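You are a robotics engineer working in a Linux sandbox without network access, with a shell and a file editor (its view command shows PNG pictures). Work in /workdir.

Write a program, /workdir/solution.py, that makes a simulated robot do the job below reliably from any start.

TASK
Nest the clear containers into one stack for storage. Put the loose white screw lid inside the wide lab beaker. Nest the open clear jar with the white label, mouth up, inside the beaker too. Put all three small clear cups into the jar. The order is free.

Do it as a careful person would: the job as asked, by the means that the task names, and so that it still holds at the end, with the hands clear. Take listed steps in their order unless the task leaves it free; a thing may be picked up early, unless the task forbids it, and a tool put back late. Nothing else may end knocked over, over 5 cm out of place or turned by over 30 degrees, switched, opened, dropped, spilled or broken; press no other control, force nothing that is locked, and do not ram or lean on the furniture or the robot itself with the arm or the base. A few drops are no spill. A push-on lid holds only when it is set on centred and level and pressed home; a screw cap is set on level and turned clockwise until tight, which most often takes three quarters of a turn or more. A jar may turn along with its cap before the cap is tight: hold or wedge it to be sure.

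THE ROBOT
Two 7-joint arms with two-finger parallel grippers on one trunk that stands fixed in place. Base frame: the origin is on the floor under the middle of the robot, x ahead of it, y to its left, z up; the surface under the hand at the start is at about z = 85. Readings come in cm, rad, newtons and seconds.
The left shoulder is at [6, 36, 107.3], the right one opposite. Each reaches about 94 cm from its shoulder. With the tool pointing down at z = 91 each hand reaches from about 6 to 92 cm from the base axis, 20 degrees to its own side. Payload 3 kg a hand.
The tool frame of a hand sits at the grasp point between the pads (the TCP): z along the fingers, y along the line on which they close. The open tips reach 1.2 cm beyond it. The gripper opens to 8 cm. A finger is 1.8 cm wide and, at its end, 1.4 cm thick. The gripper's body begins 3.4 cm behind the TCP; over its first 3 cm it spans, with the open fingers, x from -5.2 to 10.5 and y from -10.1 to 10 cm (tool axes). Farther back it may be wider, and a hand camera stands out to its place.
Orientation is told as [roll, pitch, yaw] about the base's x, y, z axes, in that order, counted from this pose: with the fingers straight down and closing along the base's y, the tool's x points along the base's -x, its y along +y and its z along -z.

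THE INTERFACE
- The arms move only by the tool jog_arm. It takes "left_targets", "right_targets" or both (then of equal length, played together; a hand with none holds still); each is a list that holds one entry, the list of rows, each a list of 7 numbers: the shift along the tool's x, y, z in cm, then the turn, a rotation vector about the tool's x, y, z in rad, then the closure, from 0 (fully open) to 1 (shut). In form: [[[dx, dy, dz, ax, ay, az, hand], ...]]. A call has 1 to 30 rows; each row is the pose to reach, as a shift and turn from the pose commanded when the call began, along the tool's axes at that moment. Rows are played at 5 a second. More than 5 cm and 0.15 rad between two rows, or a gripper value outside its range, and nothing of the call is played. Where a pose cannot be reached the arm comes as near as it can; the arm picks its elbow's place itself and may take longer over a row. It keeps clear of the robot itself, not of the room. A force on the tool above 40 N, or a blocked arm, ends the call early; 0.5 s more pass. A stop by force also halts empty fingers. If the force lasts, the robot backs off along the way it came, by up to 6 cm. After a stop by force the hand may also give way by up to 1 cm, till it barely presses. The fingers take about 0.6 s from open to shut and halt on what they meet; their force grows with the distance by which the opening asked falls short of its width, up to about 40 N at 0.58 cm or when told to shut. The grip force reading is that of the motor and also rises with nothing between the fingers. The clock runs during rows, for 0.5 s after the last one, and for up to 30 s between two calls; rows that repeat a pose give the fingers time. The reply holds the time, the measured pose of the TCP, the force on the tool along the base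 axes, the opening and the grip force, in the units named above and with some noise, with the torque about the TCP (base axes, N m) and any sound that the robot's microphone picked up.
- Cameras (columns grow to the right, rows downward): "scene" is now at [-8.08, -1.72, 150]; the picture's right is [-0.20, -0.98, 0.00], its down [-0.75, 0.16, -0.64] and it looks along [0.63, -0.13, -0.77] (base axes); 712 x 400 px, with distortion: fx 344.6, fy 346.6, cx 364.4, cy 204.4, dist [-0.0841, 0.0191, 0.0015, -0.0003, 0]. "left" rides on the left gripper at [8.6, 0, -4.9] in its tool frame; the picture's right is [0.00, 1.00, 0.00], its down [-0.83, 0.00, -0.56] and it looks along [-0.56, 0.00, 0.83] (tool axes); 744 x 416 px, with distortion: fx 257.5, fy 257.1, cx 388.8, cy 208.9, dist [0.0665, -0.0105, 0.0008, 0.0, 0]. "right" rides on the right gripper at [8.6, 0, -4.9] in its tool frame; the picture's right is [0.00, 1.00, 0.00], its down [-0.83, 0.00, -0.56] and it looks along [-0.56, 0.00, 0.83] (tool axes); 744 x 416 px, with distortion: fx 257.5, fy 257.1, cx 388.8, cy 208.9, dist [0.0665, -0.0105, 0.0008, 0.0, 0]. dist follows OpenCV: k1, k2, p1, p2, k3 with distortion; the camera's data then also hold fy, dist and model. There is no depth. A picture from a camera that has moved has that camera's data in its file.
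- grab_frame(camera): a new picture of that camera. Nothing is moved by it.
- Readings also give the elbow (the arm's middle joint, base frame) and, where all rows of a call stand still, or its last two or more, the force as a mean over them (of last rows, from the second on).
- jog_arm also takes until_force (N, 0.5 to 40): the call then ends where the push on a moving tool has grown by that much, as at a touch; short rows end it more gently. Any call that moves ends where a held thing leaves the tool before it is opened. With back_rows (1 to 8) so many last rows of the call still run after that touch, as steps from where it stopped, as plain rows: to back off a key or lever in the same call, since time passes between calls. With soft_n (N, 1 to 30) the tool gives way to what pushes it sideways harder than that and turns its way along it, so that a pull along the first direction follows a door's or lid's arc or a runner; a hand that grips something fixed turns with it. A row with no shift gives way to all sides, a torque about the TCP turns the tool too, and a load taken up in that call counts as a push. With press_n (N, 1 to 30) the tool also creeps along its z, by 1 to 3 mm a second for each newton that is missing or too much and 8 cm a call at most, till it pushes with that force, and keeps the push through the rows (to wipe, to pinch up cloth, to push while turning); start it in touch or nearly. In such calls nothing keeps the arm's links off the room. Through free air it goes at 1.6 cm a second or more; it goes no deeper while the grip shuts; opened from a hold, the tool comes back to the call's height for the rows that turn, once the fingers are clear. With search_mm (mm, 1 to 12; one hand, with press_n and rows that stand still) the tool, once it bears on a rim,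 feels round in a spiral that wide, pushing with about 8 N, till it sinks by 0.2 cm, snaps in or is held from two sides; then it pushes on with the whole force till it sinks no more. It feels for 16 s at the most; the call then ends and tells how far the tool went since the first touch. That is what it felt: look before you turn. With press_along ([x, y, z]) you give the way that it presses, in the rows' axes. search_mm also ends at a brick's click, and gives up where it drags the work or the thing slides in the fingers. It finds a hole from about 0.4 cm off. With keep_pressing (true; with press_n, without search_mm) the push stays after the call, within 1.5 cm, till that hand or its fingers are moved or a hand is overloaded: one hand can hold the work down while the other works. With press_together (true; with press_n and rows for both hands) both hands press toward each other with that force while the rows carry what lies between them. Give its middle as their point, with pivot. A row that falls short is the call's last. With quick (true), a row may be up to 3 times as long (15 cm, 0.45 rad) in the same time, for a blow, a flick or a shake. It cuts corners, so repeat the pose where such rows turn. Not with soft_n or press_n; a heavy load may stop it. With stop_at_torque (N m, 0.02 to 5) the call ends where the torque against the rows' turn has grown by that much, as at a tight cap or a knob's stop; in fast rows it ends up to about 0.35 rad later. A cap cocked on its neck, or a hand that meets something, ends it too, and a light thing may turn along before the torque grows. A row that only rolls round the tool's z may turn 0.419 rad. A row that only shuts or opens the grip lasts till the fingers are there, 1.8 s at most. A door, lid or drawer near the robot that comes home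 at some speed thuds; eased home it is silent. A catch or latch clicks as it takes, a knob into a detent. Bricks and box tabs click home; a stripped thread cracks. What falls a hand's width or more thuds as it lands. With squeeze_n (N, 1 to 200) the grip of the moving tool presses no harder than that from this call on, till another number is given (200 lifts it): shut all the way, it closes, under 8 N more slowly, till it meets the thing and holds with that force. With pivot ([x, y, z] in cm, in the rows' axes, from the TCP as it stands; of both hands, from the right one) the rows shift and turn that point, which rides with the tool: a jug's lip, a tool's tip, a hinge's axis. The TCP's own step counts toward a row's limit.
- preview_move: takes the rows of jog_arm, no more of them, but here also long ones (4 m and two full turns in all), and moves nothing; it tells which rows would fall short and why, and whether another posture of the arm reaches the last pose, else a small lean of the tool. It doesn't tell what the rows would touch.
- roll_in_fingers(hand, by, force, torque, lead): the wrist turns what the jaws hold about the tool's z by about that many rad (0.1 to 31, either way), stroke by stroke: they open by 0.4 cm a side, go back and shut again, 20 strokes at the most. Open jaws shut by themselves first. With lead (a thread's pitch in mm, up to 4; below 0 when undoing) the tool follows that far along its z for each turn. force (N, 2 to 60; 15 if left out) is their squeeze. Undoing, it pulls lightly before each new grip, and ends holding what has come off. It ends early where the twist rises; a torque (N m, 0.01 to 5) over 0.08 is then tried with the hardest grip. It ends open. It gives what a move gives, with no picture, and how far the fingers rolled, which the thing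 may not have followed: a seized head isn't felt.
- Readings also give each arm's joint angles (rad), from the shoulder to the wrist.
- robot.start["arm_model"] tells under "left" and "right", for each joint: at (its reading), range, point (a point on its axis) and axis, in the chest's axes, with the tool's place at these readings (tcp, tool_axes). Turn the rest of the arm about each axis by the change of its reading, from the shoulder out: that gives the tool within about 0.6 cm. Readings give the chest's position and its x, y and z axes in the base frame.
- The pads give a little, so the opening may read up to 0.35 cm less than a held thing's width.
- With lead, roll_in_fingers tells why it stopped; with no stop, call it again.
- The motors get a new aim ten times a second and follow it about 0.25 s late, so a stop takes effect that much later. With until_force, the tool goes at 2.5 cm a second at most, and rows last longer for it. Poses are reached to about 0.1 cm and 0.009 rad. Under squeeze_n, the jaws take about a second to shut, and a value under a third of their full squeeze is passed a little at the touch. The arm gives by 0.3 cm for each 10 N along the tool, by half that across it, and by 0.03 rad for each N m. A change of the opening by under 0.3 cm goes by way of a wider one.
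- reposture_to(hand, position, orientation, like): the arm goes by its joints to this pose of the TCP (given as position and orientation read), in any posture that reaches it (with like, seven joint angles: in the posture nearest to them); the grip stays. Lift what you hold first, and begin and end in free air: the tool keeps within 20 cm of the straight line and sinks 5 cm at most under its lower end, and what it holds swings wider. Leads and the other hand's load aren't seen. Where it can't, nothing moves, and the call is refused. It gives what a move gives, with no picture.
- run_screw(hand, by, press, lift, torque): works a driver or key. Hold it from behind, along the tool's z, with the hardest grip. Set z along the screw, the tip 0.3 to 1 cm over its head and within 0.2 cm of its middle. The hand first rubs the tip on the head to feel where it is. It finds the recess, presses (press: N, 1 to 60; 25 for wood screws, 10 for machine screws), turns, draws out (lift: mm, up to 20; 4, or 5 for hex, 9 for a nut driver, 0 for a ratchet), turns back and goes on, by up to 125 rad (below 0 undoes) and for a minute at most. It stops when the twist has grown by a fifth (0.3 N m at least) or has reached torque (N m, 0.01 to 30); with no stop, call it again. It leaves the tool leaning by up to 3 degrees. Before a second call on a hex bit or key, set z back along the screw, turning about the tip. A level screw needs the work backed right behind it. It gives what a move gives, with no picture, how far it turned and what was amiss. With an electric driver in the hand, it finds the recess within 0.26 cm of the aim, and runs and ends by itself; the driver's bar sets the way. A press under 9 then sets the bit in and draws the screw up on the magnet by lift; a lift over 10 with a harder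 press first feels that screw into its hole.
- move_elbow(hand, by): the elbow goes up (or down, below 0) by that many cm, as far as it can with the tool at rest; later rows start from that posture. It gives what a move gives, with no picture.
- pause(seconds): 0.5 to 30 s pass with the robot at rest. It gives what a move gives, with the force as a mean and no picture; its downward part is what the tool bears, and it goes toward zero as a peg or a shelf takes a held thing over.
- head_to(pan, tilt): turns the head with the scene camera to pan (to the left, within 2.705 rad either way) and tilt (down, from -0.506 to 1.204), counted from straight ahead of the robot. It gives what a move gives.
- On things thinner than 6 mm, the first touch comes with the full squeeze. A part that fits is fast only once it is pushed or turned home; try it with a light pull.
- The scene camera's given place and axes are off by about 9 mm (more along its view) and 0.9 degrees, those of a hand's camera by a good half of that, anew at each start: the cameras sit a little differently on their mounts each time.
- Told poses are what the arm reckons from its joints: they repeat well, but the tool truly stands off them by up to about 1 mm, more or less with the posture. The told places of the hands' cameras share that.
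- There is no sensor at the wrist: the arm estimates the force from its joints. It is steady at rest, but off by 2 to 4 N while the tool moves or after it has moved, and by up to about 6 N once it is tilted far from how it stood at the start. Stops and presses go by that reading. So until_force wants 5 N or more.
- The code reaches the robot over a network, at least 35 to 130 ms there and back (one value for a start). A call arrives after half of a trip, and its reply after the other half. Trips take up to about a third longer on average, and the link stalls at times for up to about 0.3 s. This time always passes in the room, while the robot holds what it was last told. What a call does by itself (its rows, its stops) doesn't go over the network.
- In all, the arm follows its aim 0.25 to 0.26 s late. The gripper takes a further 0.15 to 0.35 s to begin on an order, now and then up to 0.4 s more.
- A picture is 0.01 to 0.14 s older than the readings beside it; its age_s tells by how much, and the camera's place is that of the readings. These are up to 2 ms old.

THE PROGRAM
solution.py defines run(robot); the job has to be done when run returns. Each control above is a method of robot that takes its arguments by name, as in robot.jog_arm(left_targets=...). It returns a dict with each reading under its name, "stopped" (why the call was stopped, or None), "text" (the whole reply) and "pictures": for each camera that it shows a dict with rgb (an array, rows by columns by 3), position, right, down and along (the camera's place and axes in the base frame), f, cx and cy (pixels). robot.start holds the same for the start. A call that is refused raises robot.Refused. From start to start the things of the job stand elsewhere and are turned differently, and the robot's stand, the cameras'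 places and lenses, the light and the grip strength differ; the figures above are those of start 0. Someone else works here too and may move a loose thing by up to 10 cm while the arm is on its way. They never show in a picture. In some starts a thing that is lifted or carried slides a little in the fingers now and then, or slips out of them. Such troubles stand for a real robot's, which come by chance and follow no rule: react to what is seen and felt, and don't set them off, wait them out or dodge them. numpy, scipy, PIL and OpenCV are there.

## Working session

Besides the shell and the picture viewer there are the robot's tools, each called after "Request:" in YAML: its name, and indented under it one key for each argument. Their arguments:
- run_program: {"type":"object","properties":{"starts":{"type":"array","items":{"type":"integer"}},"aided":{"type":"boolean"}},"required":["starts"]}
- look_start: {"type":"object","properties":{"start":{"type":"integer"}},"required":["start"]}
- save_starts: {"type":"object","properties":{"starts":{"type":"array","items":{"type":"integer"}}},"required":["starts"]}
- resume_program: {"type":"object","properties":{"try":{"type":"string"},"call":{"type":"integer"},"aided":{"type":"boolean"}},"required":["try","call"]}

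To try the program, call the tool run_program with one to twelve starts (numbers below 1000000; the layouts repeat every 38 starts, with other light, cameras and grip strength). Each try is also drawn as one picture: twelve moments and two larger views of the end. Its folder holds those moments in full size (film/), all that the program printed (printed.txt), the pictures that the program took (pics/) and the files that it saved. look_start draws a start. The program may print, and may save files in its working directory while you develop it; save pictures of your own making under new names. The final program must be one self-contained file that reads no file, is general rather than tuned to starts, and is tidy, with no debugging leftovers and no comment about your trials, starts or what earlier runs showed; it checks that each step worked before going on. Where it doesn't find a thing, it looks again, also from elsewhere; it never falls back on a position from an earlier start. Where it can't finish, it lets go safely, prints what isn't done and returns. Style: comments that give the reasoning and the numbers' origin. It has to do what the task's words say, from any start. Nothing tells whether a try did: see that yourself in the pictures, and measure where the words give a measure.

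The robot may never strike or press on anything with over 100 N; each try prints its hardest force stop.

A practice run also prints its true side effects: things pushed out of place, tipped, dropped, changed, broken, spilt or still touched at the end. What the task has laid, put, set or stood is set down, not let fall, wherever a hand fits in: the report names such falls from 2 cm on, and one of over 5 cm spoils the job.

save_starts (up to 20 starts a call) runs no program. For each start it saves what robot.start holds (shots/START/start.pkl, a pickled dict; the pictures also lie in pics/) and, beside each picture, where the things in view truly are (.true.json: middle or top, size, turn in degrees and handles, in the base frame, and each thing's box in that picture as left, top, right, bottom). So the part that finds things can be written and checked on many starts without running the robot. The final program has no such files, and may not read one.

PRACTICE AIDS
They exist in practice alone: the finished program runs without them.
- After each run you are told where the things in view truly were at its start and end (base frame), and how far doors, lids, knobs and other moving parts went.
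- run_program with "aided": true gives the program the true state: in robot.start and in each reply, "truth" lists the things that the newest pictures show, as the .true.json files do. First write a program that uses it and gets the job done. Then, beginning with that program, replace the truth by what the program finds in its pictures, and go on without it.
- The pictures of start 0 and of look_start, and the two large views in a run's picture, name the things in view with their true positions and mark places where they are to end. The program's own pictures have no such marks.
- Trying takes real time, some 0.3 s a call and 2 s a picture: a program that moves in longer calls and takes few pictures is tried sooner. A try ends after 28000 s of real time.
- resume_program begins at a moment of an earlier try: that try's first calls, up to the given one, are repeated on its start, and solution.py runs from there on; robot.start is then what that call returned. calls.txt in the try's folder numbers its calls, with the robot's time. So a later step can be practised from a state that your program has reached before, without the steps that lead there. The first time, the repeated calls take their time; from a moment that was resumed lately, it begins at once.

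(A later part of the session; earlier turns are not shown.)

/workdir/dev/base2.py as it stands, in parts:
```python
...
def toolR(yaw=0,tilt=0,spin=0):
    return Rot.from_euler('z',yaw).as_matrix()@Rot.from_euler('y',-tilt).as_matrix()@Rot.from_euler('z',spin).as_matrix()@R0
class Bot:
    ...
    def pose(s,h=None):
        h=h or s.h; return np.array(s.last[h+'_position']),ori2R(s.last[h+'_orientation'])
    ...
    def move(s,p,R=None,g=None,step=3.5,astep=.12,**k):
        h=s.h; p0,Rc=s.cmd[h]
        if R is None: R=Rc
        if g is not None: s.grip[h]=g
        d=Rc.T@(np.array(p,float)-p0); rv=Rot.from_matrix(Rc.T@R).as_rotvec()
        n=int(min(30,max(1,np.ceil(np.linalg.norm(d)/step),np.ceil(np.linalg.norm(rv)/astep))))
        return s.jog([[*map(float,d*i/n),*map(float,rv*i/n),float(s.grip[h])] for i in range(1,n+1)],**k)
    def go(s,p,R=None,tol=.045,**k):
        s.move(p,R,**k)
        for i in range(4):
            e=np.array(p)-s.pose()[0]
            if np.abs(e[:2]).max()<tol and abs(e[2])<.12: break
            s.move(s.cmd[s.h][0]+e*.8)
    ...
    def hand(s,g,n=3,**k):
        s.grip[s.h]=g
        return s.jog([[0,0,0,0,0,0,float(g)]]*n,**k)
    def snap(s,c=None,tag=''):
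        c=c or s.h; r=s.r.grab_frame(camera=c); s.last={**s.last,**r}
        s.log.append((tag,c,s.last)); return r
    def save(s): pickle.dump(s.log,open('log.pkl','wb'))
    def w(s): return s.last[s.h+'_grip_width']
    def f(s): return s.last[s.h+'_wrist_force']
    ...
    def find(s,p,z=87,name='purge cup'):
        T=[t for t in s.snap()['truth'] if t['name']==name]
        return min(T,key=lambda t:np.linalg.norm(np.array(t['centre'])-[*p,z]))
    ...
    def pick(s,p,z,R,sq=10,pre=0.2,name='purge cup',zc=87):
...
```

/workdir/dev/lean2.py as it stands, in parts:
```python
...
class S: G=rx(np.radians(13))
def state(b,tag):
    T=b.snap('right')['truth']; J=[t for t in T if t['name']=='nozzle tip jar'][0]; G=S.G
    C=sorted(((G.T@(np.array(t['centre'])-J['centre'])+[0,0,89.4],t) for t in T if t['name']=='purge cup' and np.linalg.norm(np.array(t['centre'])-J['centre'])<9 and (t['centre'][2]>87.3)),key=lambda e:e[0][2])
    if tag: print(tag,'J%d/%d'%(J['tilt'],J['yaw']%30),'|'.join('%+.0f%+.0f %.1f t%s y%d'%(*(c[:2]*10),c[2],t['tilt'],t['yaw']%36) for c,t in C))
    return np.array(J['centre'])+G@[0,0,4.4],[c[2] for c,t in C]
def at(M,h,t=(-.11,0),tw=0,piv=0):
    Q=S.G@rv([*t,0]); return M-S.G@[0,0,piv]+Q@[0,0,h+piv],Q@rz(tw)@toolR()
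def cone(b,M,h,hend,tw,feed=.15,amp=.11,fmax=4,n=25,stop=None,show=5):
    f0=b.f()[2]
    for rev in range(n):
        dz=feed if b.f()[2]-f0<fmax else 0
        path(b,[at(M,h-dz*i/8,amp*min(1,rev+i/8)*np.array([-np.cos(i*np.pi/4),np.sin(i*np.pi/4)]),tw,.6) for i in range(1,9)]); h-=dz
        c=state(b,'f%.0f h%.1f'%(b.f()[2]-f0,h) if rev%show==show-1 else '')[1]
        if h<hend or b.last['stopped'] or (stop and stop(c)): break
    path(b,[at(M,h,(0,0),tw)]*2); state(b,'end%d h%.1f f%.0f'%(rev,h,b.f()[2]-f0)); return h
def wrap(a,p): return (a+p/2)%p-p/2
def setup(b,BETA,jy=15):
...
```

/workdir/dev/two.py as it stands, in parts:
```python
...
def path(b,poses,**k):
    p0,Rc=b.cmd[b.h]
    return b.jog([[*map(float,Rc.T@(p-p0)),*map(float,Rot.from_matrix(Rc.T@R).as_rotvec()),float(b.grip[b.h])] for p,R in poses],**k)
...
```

Request:
run_program:
  starts: [285,323,361,399,437,475]
  aided: true

```text
start 285: the program ran to its end; ended at 52 s after 42 calls; force stops 0; side effects: tip jar is still touched; picture: runs/042_start285/film.png
truly, at the start (base frame, cm): lid middle [61.0, -8.0, 85.7], turned -90.0 degrees; lab beaker middle [59.7, 13.4, 89.7], turned 7.0 degrees; nozzle tip jar middle [64.0, 3.2, 89.4], turned 157.0 degrees; purge cup middle [67.5, -7.4, 87.0], turned 6.0 degrees; purge cup middle [64.9, -25.1, 87.0], turned 107.0 degrees; purge cup middle [58.8, -26.1, 87.0], turned 69.0 degrees; sponge middle [76.0, -26.0, 86.6]; degreaser spray bottle trigger middle [93.0, -34.9, 103.0], turned to -0.0 degrees (shut 0.0, open 20.0); nozzle tip middle [74.0, 12.5, 86.5], turned -90.0 degrees; nozzle tip middle [74.0, 16.0, 86.5], turned -90.0 degrees; nozzle tip middle [74.0, 19.5, 86.5], turned -90.0 degrees; nozzle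 tip middle [74.0, 23.0, 86.5], turned -90.0 degrees
truly, at the end (base frame, cm): lid middle [61.0, -8.0, 85.7], turned -90.0 degrees; lab beaker middle [59.7, 13.4, 89.7], turned 7.0 degrees; nozzle tip jar middle [59.3, -2.0, 89.8], turned 166.0 degrees; purge cup middle [59.3, -2.1, 87.8], turned 0.0 degrees; purge cup middle [64.9, -25.1, 87.0], turned 107.0 degrees; purge cup middle [58.8, -26.1, 87.0], turned 69.0 degrees; nozzle tip middle [74.0, 12.5, 86.5], turned -90.0 degrees; nozzle tip middle [74.0, 16.0, 86.5], turned -90.0 degrees; nozzle tip middle [74.0, 19.5, 86.5], turned -90.0 degrees; lid middle [86.0, -12.0, 97.3], turned -90.0 degrees; alcohol bottle middle [86.0, -12.0, 91.4], turned -90.0 degrees; sponge middle [76.0, -26.0, 86.6]; nozzle tip middle [74.0, 23.0, 86.5], turned -90.0 degrees; white print button middle [94.0, 3.5, 96.6], slid to -0.0 (shut 0.0, open 0.4); lab balance tare button middle [84.4, 26.0, 91.1], slid to -0.0 (shut 0.0, open 0.2); label printer middle [96.3, 5.5, 90.5], turned -90.0 degrees
truly, parts that move: degreaser spray bottle trigger turns from 0 (shut) to 20 (open) degrees: -0 at the start, -0 to -0 on the way, -0 at the end; white print button slides from 0 (shut) to 4 (open) mm: -0 at the start, -0 to -0 on the way, -0 at the end; lab balance tare button slides from 0 (shut) to 2 (open) mm: -0 at the start, -0 to -0 on the way, -0 at the end; printer power switch turns from 0 (shut) to 90 (open) degrees: 90 at the start, 90 to 90 on the way, 90 at the end
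STOP stopped in row 3 (right hand): the held thing left the tool; the commanded pose is now the

start 323: the program ran to its end; ended at 79 s after 58 calls; force stops 0; side effects: tip jar is still touched; picture: runs/042_start323/film.png
truly, at the start (base frame, cm): lid middle [61.0, -8.0, 85.7], turned -90.0 degrees; lab beaker middle [59.7, 13.4, 89.7], turned 6.0 degrees; nozzle tip jar middle [64.0, 3.2, 89.4], turned 157.0 degrees; purge cup middle [67.5, -7.4, 87.0], turned 6.0 degrees; purge cup middle [64.9, -25.1, 87.0], turned 107.0 degrees; purge cup middle [58.8, -26.1, 87.0], turned 69.0 degrees; nozzle tip middle [74.0, 19.5, 86.5], turned -90.0 degrees; nozzle tip middle [74.0, 16.0, 86.5], turned -90.0 degrees; nozzle tip middle [74.0, 23.0, 86.5], turned -90.0 degrees; nozzle tip middle [74.0, 12.5, 86.5], turned -90.0 degrees; sponge middle [76.0, -26.0, 86.6]; lab balance tare button middle [84.4, 26.0, 91.1], slid to -0.0 (shut 0.0, open 0.2)
truly, at the end (base frame, cm): lid middle [61.0, -8.0, 85.7], turned -90.0 degrees; lab beaker middle [59.7, 13.4, 89.7], turned 6.0 degrees; nozzle tip jar middle [59.3, -1.9, 89.9], turned 167.0 degrees; purge cup middle [59.0, -1.9, 87.9], turned 23.0 degrees; purge cup middle [64.8, 7.1, 87.0], turned 118.0 degrees; purge cup middle [58.8, -26.1, 87.0], turned 69.0 degrees; nozzle tip middle [74.0, 12.5, 86.5], turned -90.0 degrees; nozzle tip middle [74.0, 16.0, 86.5], turned -90.0 degrees; nozzle tip middle [74.0, 19.5, 86.5], turned -90.0 degrees; alcohol bottle middle [86.0, -12.0, 91.4], turned -90.0 degrees; lid middle [86.0, -12.0, 97.3], turned -90.0 degrees; sponge middle [76.0, -26.0, 86.6]; nozzle tip middle [74.0, 23.0, 86.5], turned -90.0 degrees; white print button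 middle [94.0, 3.5, 96.6], slid to -0.0 (shut 0.0, open 0.4); lab balance tare button middle [84.4, 26.0, 91.1], slid to -0.0 (shut 0.0, open 0.2); label printer middle [96.3, 5.5, 90.5], turned -90.0 degrees
truly, parts that move: lab balance tare button slides from 0 (shut) to 2 (open) mm: -0 at the start, -0 to -0 on the way, -0 at the end; white print button slides from 0 (shut) to 4 (open) mm: -0 at the start, -0 to -0 on the way, -0 at the end; printer power switch turns from 0 (shut) to 90 (open) degrees: 90 at the start, 90 to 90 on the way, 90 at the end; degreaser spray bottle trigger turns from 0 (shut) to 20 (open) degrees: -0 at the start, -0 to -0 on the way, -0 at the end
pre18 J13/17 +0-0 92.9 t7 y17
put J13/17 -3-4 87.4 t11 y23
STOP stopped in row 4 (right hand): the held thing left the tool; the commanded pose is now the

start 361: the program ran to its end; ended at 64 s after 53 calls; force stops 0; side effects: tip jar is still touched; picture: runs/042_start361/film.png
truly, at the start (base frame, cm): lid middle [61.0, -8.0, 85.7], turned -90.0 degrees; lab beaker middle [59.7, 13.4, 89.7], turned 6.0 degrees; nozzle tip jar middle [64.0, 3.2, 89.4], turned 157.0 degrees; purge cup middle [67.5, -7.4, 87.0], turned 6.0 degrees; purge cup middle [64.9, -25.1, 87.0], turned 107.0 degrees; purge cup middle [58.8, -26.1, 87.0], turned 69.0 degrees; nozzle tip middle [74.0, 19.5, 86.5], turned -90.0 degrees; nozzle tip middle [74.0, 23.0, 86.5], turned -90.0 degrees; nozzle tip middle [74.0, 16.0, 86.5], turned -90.0 degrees; nozzle tip middle [74.0, 12.5, 86.5], turned -90.0 degrees; degreaser spray bottle trigger middle [93.0, -34.9, 103.0], turned to -0.0 degrees (shut 0.0, open 20.0); lid middle [86.0, -12.0, 97.3], turned -90.0 degrees;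 sponge middle [76.0, -26.0, 86.6]; lab balance tare button middle [84.4, 26.0, 91.1], slid to -0.0 (shut 0.0, open 0.2); degreaser spray bottle middle [92.0, -32.0, 96.2], turned 110.0 degrees; alcohol bottle middle [86.0, -12.0, 91.4], turned -90.0 degrees
truly, at the end (base frame, cm): lid middle [61.0, -8.0, 85.7], turned -90.0 degrees; lab beaker middle [59.7, 13.4, 89.7], turned 6.0 degrees; nozzle tip jar middle [59.3, -2.0, 89.8], turned 168.0 degrees; purge cup middle [59.2, -2.3, 87.9], turned 19.0 degrees; purge cup middle [66.2, -10.3, 87.0], turned 108.0 degrees; purge cup middle [58.8, -26.1, 87.0], turned 69.0 degrees; nozzle tip middle [74.0, 12.5, 86.5], turned -90.0 degrees; nozzle tip middle [74.0, 16.0, 86.5], turned -90.0 degrees; nozzle tip middle [74.0, 19.5, 86.5], turned -90.0 degrees; alcohol bottle middle [86.0, -12.0, 91.4], turned -90.0 degrees; lid middle [86.0, -12.0, 97.3], turned -90.0 degrees; sponge middle [76.0, -26.0, 86.6]; nozzle tip middle [74.0, 23.0, 86.5], turned -90.0 degrees; white print button middle [94.0, 3.5, 96.6], slid to -0.0 (shut 0.0, open 0.4); lab balance tare button middle [84.4, 26.0, 91.1], slid to -0.0 (shut 0.0, open 0.2); label printer middle [96.3, 5.5, 90.5], turned -90.0 degrees
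truly, parts that move: degreaser spray bottle trigger turns from 0 (shut) to 20 (open) degrees: -0 at the start, -0 to -0 on the way, -0 at the end; lab balance tare button slides from 0 (shut) to 2 (open) mm: -0 at the start, -0 to -0 on the way, -0 at the end; white print button slides from 0 (shut) to 4 (open) mm: -0 at the start, -0 to -0 on the way, -0 at the end; printer power switch turns from 0 (shut) to 90 (open) degrees: 90 at the start, 90 to 90 on the way, 90 at the end
pre14 J13/18 -1+2 92.8 t13 y14
put J13/18 -1-6 87.6 t6 y19
STOP stopped in row 3 (right hand): the held thing left the tool; the commanded pose is now the

start 399: the program ran to its end; ended at 97 s after 91 calls; force stops 0; side effects: tip jar is still touched; picture: runs/042_start399/film.png
truly, at the start (base frame, cm): lid middle [61.0, -8.0, 85.7], turned -90.0 degrees; lab beaker middle [59.7, 13.4, 89.7], turned 7.0 degrees; nozzle tip jar middle [64.0, 3.2, 89.4], turned 157.0 degrees; purge cup middle [67.5, -7.4, 87.0], turned 6.0 degrees; purge cup middle [64.9, -25.1, 87.0], turned 107.0 degrees; purge cup middle [58.8, -26.1, 87.0], turned 69.0 degrees; nozzle tip middle [74.0, 19.5, 86.5], turned -90.0 degrees; nozzle tip middle [74.0, 16.0, 86.5], turned -90.0 degrees; nozzle tip middle [74.0, 23.0, 86.5], turned -90.0 degrees; nozzle tip middle [74.0, 12.5, 86.5], turned -90.0 degrees; lab balance tare button middle [84.4, 26.0, 91.1], slid to -0.0 (shut 0.0, open 0.2); lab balance side door middle [96.3, 21.9, 104.2], slid to 0.0 (shut 0.0, open 10.8); sponge middle [76.0, -26.0, 86.6]
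truly, at the end (base frame, cm): lid middle [61.0, -8.0, 85.7], turned -90.0 degrees; lab beaker middle [59.7, 13.4, 89.7], turned 7.0 degrees; nozzle tip jar middle [59.3, -1.0, 89.4], turned 165.0 degrees; purge cup middle [59.2, -1.0, 87.5], turned -1.0 degrees; purge cup middle [59.2, -1.0, 90.1], turned 106.0 degrees; purge cup middle [59.2, -1.0, 92.8], turned 89.0 degrees; nozzle tip middle [74.0, 12.5, 86.5], turned -90.0 degrees; nozzle tip middle [74.0, 16.0, 86.5], turned -90.0 degrees; nozzle tip middle [74.0, 19.5, 86.5], turned -90.0 degrees; nozzle tip middle [74.0, 23.0, 86.5], turned -90.0 degrees; alcohol bottle middle [86.0, -12.0, 91.4], turned -90.0 degrees; lid middle [86.0, -12.0, 97.3], turned -90.0 degrees; sponge middle [76.0, -26.0, 86.6]; white print button middle [94.0, 3.5, 96.6], slid to -0.0 (shut 0.0, open 0.4); lab balance tare button middle [84.4, 26.0, 91.1], slid to -0.0 (shut 0.0, open 0.2); label printer middle [96.3, 5.5, 90.5], turned -90.0 degrees
truly, parts that move: lab balance tare button slides from 0 (shut) to 2 (open) mm: -0 at the start, -0 to -0 on the way, -0 at the end; lab balance side door slides from 0 (shut) to 108 (open) mm: 0 at the start, 0 to 0 on the way, 0 at the end; white print button slides from 0 (shut) to 4 (open) mm: -0 at the start, -0 to -0 on the way, -0 at the end; printer power switch turns from 0 (shut) to 90 (open) degrees: 90 at the start, 90 to 90 on the way, 90 at the end; degreaser spray bottle trigger turns from 0 (shut) to 20 (open) degrees: -0 at the start, -0 to -0 on the way, -0 at the end
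pre23 J12/15 +1-1 93.0 t7 y22
put J12/15 +1-7 87.5 t6 y15
pre19 J12/15 +1-7 87.5 t6 y15|+0-1 92.8 t7 y19
put J12/15 +1-7 87.5 t6 y14|+0-3 90.2 t4 y12
in J0/15 +1-6 87.6 t8 y12|+0-2 90.3 t10 y10|+0+1 93.3 t0 y18
end2 h1.6 f0 J0/15 -1+0 87.5 t2 y1|-1+1 90.1 t2 y35|+0+2 92.8 t1 y18
put J0/15 -1+0 87.5 t1 y35|-1+0 90.1 t1 y34|-1+0 92.8 t1 y17

start 437: the program ran to its end; ended at 122 s after 108 calls; force stops 0; side effects: tip jar is still touched; picture: runs/042_start437/film.png
truly, at the start (base frame, cm): lid middle [61.0, -8.0, 85.7], turned -90.0 degrees; lab beaker middle [59.7, 13.4, 89.7], turned 6.0 degrees; nozzle tip jar middle [64.0, 3.2, 89.4], turned 157.0 degrees; purge cup middle [67.5, -7.4, 87.0], turned 6.0 degrees; purge cup middle [64.9, -25.1, 87.0], turned 107.0 degrees; purge cup middle [58.8, -26.1, 87.0], turned 69.0 degrees; nozzle tip middle [74.0, 16.0, 86.5], turned -90.0 degrees; nozzle tip middle [74.0, 19.5, 86.5], turned -90.0 degrees; nozzle tip middle [74.0, 12.5, 86.5], turned -90.0 degrees; nozzle tip middle [74.0, 23.0, 86.5], turned -90.0 degrees; lid middle [86.0, -12.0, 97.3], turned -90.0 degrees; lab balance side door middle [96.3, 21.8, 104.2], slid to 0.0 (shut 0.0, open 10.8); lab balance tare button middle [84.4, 26.0, 91.1], slid to -0.0 (shut 0.0, open 0.2); sponge middle [76.0, -26.0, 86.6]; degreaser spray bottle trigger middle [93.0, -34.9, 103.0], turned to -0.0 degrees (shut 0.0, open 20.0); white print button middle [94.0, 3.5, 96.6], slid to -0.0 (shut 0.0, open 0.4)
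truly, at the end (base frame, cm): lid middle [61.0, -8.0, 85.7], turned -90.0 degrees; lab beaker middle [59.7, 13.4, 89.7], turned 6.0 degrees; nozzle tip jar middle [59.2, -0.9, 89.4], turned 165.0 degrees; purge cup middle [59.2, -1.1, 87.4], turned 19.0 degrees; purge cup middle [59.2, -1.0, 90.7], turned 128.0 degrees; purge cup middle [59.2, -1.0, 93.2], turned 90.0 degrees; nozzle tip middle [74.0, 12.5, 86.5], turned -90.0 degrees; nozzle tip middle [74.0, 16.0, 86.5], turned -90.0 degrees; nozzle tip middle [74.0, 19.5, 86.5], turned -90.0 degrees; nozzle tip middle [74.0, 23.0, 86.5], turned -90.0 degrees; alcohol bottle middle [86.0, -12.0, 91.4], turned -90.0 degrees; lid middle [86.0, -12.0, 97.3], turned -90.0 degrees; sponge middle [76.0, -26.0, 86.6]; white print button middle [94.0, 3.5, 96.6], slid to -0.0 (shut 0.0, open 0.4); lab balance tare button middle [84.4, 26.0, 91.1], slid to -0.0 (shut 0.0, open 0.2); label printer middle [96.3, 5.5, 90.5], turned -90.0 degrees
truly, parts that move: lab balance side door slides from 0 (shut) to 108 (open) mm: 0 at the start, 0 to 0 on the way, 0 at the end; lab balance tare button slides from 0 (shut) to 2 (open) mm: -0 at the start, -0 to -0 on the way, -0 at the end; degreaser spray bottle trigger turns from 0 (shut) to 20 (open) degrees: -0 at the start, -0 to -0 on the way, -0 at the end; white print button slides from 0 (shut) to 4 (open) mm: -0 at the start, -0 to -0 on the way, -0 at the end; printer power switch turns from 0 (shut) to 90 (open) degrees: 90 at the start, 90 to 90 on the way, 90 at the end
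pre19 J13/16 +0-0 92.9 t7 y18
put J13/16 +0-7 87.6 t6 y9
pre20 J13/16 +1-7 87.5 t6 y9|-1-1 92.9 t7 y20
put J13/16 -1-4 87.6 t13 y12|-2-2 91.2 t11 y18
in J0/15 +1-5 87.6 t5 y12|-1-3 91.2 t7 y20|+0+0 94.3 t0 y18
f1 h2.3 J0/15 +0-1 87.4 t0 y19|+0+0 90.8 t1 y20|+0+2 93.5 t7 y19
end8 h1.7 f5 J0/15 -1-1 87.4 t0 y19|-1-1 90.7 t2 y20|+0+0 93.2 t1 y18
put J0/15 +0-1 87.4 t0 y19|+0+0 90.7 t2 y20|+0+0 93.2 t1 y18

start 475: the program ran to its end; ended at 84 s after 75 calls; force stops 0; side effects: tip jar is still touched; picture: runs/042_start475/film.png
truly, at the start (base frame, cm): lid middle [61.0, -8.0, 85.7], turned -90.0 degrees; lab beaker middle [59.7, 13.4, 89.7], turned 6.0 degrees; nozzle tip jar middle [64.0, 3.2, 89.4], turned 157.0 degrees; purge cup middle [67.5, -7.4, 87.0], turned 6.0 degrees; purge cup middle [64.9, -25.1, 87.0], turned 107.0 degrees; purge cup middle [58.8, -26.1, 87.0], turned 69.0 degrees; nozzle tip middle [74.0, 16.0, 86.5], turned -90.0 degrees; nozzle tip middle [74.0, 19.5, 86.5], turned -90.0 degrees; nozzle tip middle [74.0, 12.5, 86.5], turned -90.0 degrees; nozzle tip middle [74.0, 23.0, 86.5], turned -90.0 degrees; lab balance tare button middle [84.4, 26.0, 91.1], slid to -0.0 (shut 0.0, open 0.2); lab balance side door middle [96.3, 21.8, 104.2], slid to 0.0 (shut 0.0, open 10.8); white print button middle [94.0, 3.5, 96.6], slid to -0.0 (shut 0.0, open 0.4); sponge middle [76.0, -26.0, 86.6]; lid middle [86.0, -12.0, 97.3], turned -90.0 degrees; printer power switch middle [97.5, 9.5, 97.0], turned to 90.0 degrees (shut 0.0, open 90.0)
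truly, at the end (base frame, cm): lid middle [61.0, -8.0, 85.7], turned -90.0 degrees; lab beaker middle [59.7, 13.4, 89.7], turned 6.0 degrees; nozzle tip jar middle [59.2, -2.0, 89.9], turned 165.0 degrees; purge cup middle [59.2, -2.0, 87.8], turned 15.0 degrees; purge cup middle [59.2, -2.7, 91.6], turned 124.0 degrees; purge cup middle [66.0, -9.9, 87.0], turned 72.0 degrees; nozzle tip middle [74.0, 12.5, 86.5], turned -90.0 degrees; nozzle tip middle [74.0, 16.0, 86.5], turned -90.0 degrees; nozzle tip middle [74.0, 19.5, 86.5], turned -90.0 degrees; alcohol bottle middle [86.0, -12.0, 91.4], turned -90.0 degrees; lid middle [86.0, -12.0, 97.3], turned -90.0 degrees; sponge middle [76.0, -26.0, 86.6]; nozzle tip middle [74.0, 23.0, 86.5], turned -90.0 degrees; white print button middle [94.0, 3.5, 96.6], slid to -0.0 (shut 0.0, open 0.4); lab balance tare button middle [84.4, 26.0, 91.1], slid to -0.0 (shut 0.0, open 0.2); label printer middle [96.3, 5.5, 90.5], turned -90.0 degrees
truly, parts that move: lab balance tare button slides from 0 (shut) to 2 (open) mm: -0 at the start, -0 to -0 on the way, -0 at the end; lab balance side door slides from 0 (shut) to 108 (open) mm: 0 at the start, 0 to 0 on the way, 0 at the end; white print button slides from 0 (shut) to 4 (open) mm: -0 at the start, -0 to -0 on the way, -0 at the end; printer power switch turns from 0 (shut) to 90 (open) degrees: 90 at the start, 90 to 90 on the way, 90 at the end; degreaser spray bottle trigger turns from 0 (shut) to 20 (open) degrees: -0 at the start, -0 to -0 on the way, -0 at the end
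pre21 J13/15 +0-1 92.9 t7 y21
put J13/15 +1-6 87.5 t8 y14
pre18 J13/15 +2-6 87.5 t8 y15|+0-2 92.9 t7 y18
put J13/15 +0-4 87.5 t12 y15|-1-4 91.2 t5 y16
STOP stopped in row 6 (right hand): the held thing left the tool; the commanded pose is now the
```

```bash
cd /workdir; cat > dev/e37.py <<'E'
def run(robot):
    b=Bot(robot,{'left':1.,'right':1.}); b.h='right'
    M,c=state(b,'start'); h=np.linalg.norm(b.pose()[0]-M); n=len(c); print(h)
    b.move(*at(M,h,(0,0)))
    h=cone(b,M,h,1.75,0,stop=lambda c:c[n-2]<91.4,fmax=3,show=3)
E
cat dev/base2.py dev/two.py dev/lean2.py dev/e37.py > solution.py
```

```text
(no output)
```

Request:
resume_program:
  try: "037_start171"
  call: 62
  aided: true

```text
start 171: the program ran to its end; ended at 131 s after 55 calls; force stops 0; side effects: cup is still touched; tip jar is still touched; picture: runs/043_start171/film.png
truly, at the start (base frame, cm): lid middle [61.0, -8.0, 85.7], turned -90.0 degrees; lab beaker middle [59.7, 13.4, 89.7], turned 6.0 degrees; nozzle tip jar middle [64.0, 3.2, 89.4], turned 157.0 degrees; purge cup middle [67.5, -7.4, 87.0], turned 6.0 degrees; purge cup middle [64.9, -25.1, 87.0], turned 107.0 degrees; purge cup middle [58.8, -26.1, 87.0], turned 69.0 degrees; degreaser spray bottle trigger middle [93.0, -34.9, 103.0], turned to -0.0 degrees (shut 0.0, open 20.0); lid middle [86.0, -12.0, 97.3], turned -90.0 degrees; sponge middle [76.0, -26.0, 86.6]; degreaser spray bottle middle [92.0, -32.0, 96.2], turned 110.0 degrees; alcohol bottle middle [86.0, -12.0, 91.4], turned -90.0 degrees; nozzle tip middle [74.0, 16.0, 86.5], turned -90.0 degrees; nozzle tip middle [74.0, 19.5, 86.5], turned -90.0 degrees; nozzle tip middle [74.0, 12.5, 86.5], turned -90.0 degrees; nozzle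 tip middle [74.0, 23.0, 86.5], turned -90.0 degrees
truly, at the end (base frame, cm): lid middle [61.0, -8.0, 85.7], turned -90.0 degrees; lab beaker middle [59.7, 13.4, 89.7], turned 6.0 degrees; nozzle tip jar middle [59.5, -1.8, 89.7], turned 162.0 degrees; purge cup middle [59.2, -2.2, 92.3], turned -7.0 degrees; purge cup middle [59.2, -3.0, 94.5], turned 109.0 degrees; purge cup middle [58.8, -26.1, 87.0], turned 69.0 degrees; nozzle tip middle [74.0, 12.5, 86.5], turned -90.0 degrees; nozzle tip middle [74.0, 16.0, 86.5], turned -90.0 degrees; nozzle tip middle [74.0, 19.5, 86.5], turned -90.0 degrees; alcohol bottle middle [86.0, -12.0, 91.4], turned -90.0 degrees; sponge middle [76.0, -26.0, 86.6]; nozzle tip middle [74.0, 23.0, 86.5], turned -90.0 degrees; lab balance tare button middle [84.4, 26.0, 91.1], slid to -0.0 (shut 0.0, open 0.2); label printer middle [96.3, 5.5, 90.5], turned -90.0 degrees; printer power switch middle [97.5, 9.5, 97.0], turned to 90.0 degrees (shut 0.0, open 90.0); degreaser spray bottle middle [92.0, -32.0, 96.2], turned 110.0 degrees
truly, parts that move: degreaser spray bottle trigger turns from 0 (shut) to 20 (open) degrees: -0 at the start, -0 to -0 on the way, -0 at the end; lab balance tare button slides from 0 (shut) to 2 (open) mm: -0 at the start, -0 to -0 on the way, -0 at the end; printer power switch turns from 0 (shut) to 90 (open) degrees: 90 at the start, 90 to 90 on the way, 90 at the end
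start J13/8 +0-2 92.0 t5 y33|+0+2 95.1 t7 y0
3.870244518318898
f1 h3.4 J13/8 +0-2 92.0 t7 y31|+0-0 94.6 t7 y0
f4 h3.1 J13/9 -1-0 92.0 t13 y31|-1+0 94.4 t10 y0
f3 h3.0 J13/10 +0+1 91.9 t14 y29|+0+1 94.4 t12 y0
f3 h2.8 J13/10 +0+1 91.9 t12 y28|+0+1 94.3 t12 y0
f3 h2.8 J13/11 +0-0 92.0 t13 y28|+0+0 94.3 t12 y0
f5 h2.7 J13/11 -1+1 92.0 t13 y28|-1+1 94.3 t13 y0
f6 h2.7 J13/11 -1+0 92.1 t13 y29|-1+0 94.3 t13 y0
f5 h2.7 J13/12 +0+1 92.0 t14 y29|-1+0 94.3 t13 y0
end24 h2.7 f3 J13/12 -3+2 92.0 t18 y29|-3-1 94.3 t19 y1
```

Request:
resume_program:
  try: "037_start133"
  call: 82
  aided: true

```text
start 133: the program ran to its end; ended at 171 s after 55 calls; force stops 0; side effects: cup is still touched; tip jar is still touched; picture: runs/044_start133/film.png
truly, at the start (base frame, cm): lid middle [61.0, -8.0, 85.7], turned -90.0 degrees; lab beaker middle [59.7, 13.4, 89.7], turned 6.0 degrees; nozzle tip jar middle [64.0, 3.2, 89.4], turned 157.0 degrees; purge cup middle [67.5, -7.4, 87.0], turned 6.0 degrees; purge cup middle [64.9, -25.1, 87.0], turned 107.0 degrees; purge cup middle [58.8, -26.1, 87.0], turned 69.0 degrees; degreaser spray bottle trigger middle [93.0, -34.9, 103.0], turned to -0.0 degrees (shut 0.0, open 20.0); lid middle [86.0, -12.0, 97.3], turned -90.0 degrees; nozzle tip middle [74.0, 23.0, 86.5], turned -90.0 degrees; nozzle tip middle [74.0, 19.5, 86.5], turned -90.0 degrees; nozzle tip middle [74.0, 16.0, 86.5], turned -90.0 degrees; sponge middle [76.0, -26.0, 86.6]; nozzle tip middle [74.0, 12.5, 86.5], turned -90.0 degrees; lab balance tare button middle [84.4, 26.0, 91.1], slid to -0.0 (shut 0.0, open 0.2); degreaser spray bottle middle [92.0, -32.0, 96.2], turned 110.0 degrees; alcohol bottle middle [86.0, -12.0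, 91.4], turned -90.0 degrees
truly, at the end (base frame, cm): lid middle [61.0, -8.0, 85.7], turned -90.0 degrees; lab beaker middle [59.7, 13.4, 89.7], turned 6.0 degrees; nozzle tip jar middle [59.3, -2.0, 89.7], turned 164.0 degrees; purge cup middle [59.2, -2.3, 87.8], turned 22.0 degrees; purge cup middle [59.2, -2.6, 92.3], turned 102.0 degrees; purge cup middle [59.1, -3.1, 94.5], turned 72.0 degrees; nozzle tip middle [74.0, 12.5, 86.5], turned -90.0 degrees; nozzle tip middle [74.0, 16.0, 86.5], turned -90.0 degrees; nozzle tip middle [74.0, 19.5, 86.5], turned -90.0 degrees; alcohol bottle middle [86.0, -12.0, 91.4], turned -90.0 degrees; sponge middle [76.0, -26.0, 86.6]; nozzle tip middle [74.0, 23.0, 86.5], turned -90.0 degrees; lab balance tare button middle [84.4, 26.0, 91.1], slid to -0.0 (shut 0.0, open 0.2); label printer middle [96.3, 5.5, 90.5], turned -90.0 degrees; printer power switch middle [97.5, 9.5, 97.0], turned to 90.0 degrees (shut 0.0, open 90.0); degreaser spray bottle middle [92.0, -32.0, 96.2], turned 110.0 degrees
truly, parts that move: degreaser spray bottle trigger turns from 0 (shut) to 20 (open) degrees: -0 at the start, -0 to -0 on the way, -0 at the end; lab balance tare button slides from 0 (shut) to 2 (open) mm: -0 at the start, -0 to -0 on the way, -0 at the end; printer power switch turns from 0 (shut) to 90 (open) degrees: 90 at the start, 90 to 90 on the way, 90 at the end
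start J14/11 -3-7 87.6 t8 y19|+1-4 92.0 t5 y34|+1-0 95.1 t7 y33
3.8610214490117936
f2 h3.4 J14/11 -2-7 87.5 t7 y18|-1-1 91.9 t12 y33|-1+1 94.6 t6 y34
f4 h3.1 J14/11 -2-6 87.6 t6 y19|-2-1 92.0 t11 y33|-2+1 94.5 t7 y35
f7 h3.0 J13/12 -1-7 87.6 t6 y19|-1-2 92.0 t9 y33|-1+0 94.4 t7 y0
f3 h3.0 J13/12 -1-7 87.6 t6 y20|+0-1 92.0 t9 y32|-1+0 94.4 t7 y0
f5 h3.0 J13/13 -1-7 87.6 t5 y20|+0-2 92.0 t8 y30|-1+0 94.3 t7 y0
f4 h3.0 J13/13 -1-7 87.6 t5 y21|-1-2 92.1 t8 y29|-2+1 94.4 t7 y0
f4 h3.0 J13/14 -1-7 87.6 t5 y21|-1-2 92.1 t8 y29|-2+1 94.3 t7 y0
f5 h3.0 J13/14 -1-7 87.6 t5 y22|-1-1 92.1 t8 y29|-2+1 94.3 t7 y0
end24 h3.0 f3 J13/14 -1-7 87.6 t5 y22|-1+0 92.1 t12 y30|-2+0 94.3 t13 y0
```

```bash
cd /workdir; cat > dev/e38.py <<'E'
D=1.5
def fetch(b,a,J):
    R=toolR(); b.move([*a,106],R,step=4.5); t=b.find(a); Rc=toolR(yaw=np.radians(wrap(t['yaw'],36)))
    a=b.pick(np.array(t['centre'][:2]),90.2-D,Rc,sq=15); b.move([*a,90]); b.move([66,-9,90],R); b.move([66,-9,102],R); b.move([*J,102],R)
    return b.w()>3
def run(robot):
    b=Bot(robot); rng=np.random.default_rng(int(robot.start['pictures']['scene']['rgb'].sum()))
    J,L=setup(b,np.radians(13)); top=0
    for i,a in enumerate(([68,-7],[65,-25],[59,-26])):
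        if not fetch(b,a,J): break
        tw=np.radians(18+rng.uniform(-8,8))
        if i==2: b.h='left'; path(b,L[-2::-1]); b.h='right'; S.G=np.eye(3)
        t=(-.11*(i<2),0)
        M=state(b,'')[0]+[*rng.normal(0,.06,2),0]; h=max(4.6,top-93.8+2.6+3.7); b.move(*at(M,h+1,(t[0]/2,0),tw)); b.go(*at(M,h,(t[0]/2,0),tw)); b.snap(tag='above%d'%i)
        if b.w()<3: break
        b.move(*at(M,max(1.7,top-93.8+2.6+2.3),t,tw),step=.4); state(b,'pre%.0f'%np.degrees(tw))
        b.hand(.35); b.move(*at(M,4.6,t,tw)); top=state(b,'put')[1][-1]; b.move(*at(M,10,t,tw))
        if top>91.7 and i<2: break
    else:
        b.hand(1-2.6/8); h=top+2-93.8+1.5; b.move(*at(M,h,(0,0))); f0=b.f()[2]
        for k in range(14):
            if b.f()[2]-f0<14: h-=.25
            path(b,[at(M+.06*np.array([np.cos(j*np.pi/2),np.sin(j*np.pi/2),0]),h,(0,0)) for j in range(4)])
            c=state(b,'f%.0f'%(b.f()[2]-f0) if k%3==2 else '')[1]
            if c[-1]<92.7: break
        b.move(*at(M,6,(0,0))); state(b,'end%d'%k)
    b.save()
E
cat dev/base2.py dev/two.py dev/lean2.py dev/e38.py > solution.py
```

```text
(no output)
```

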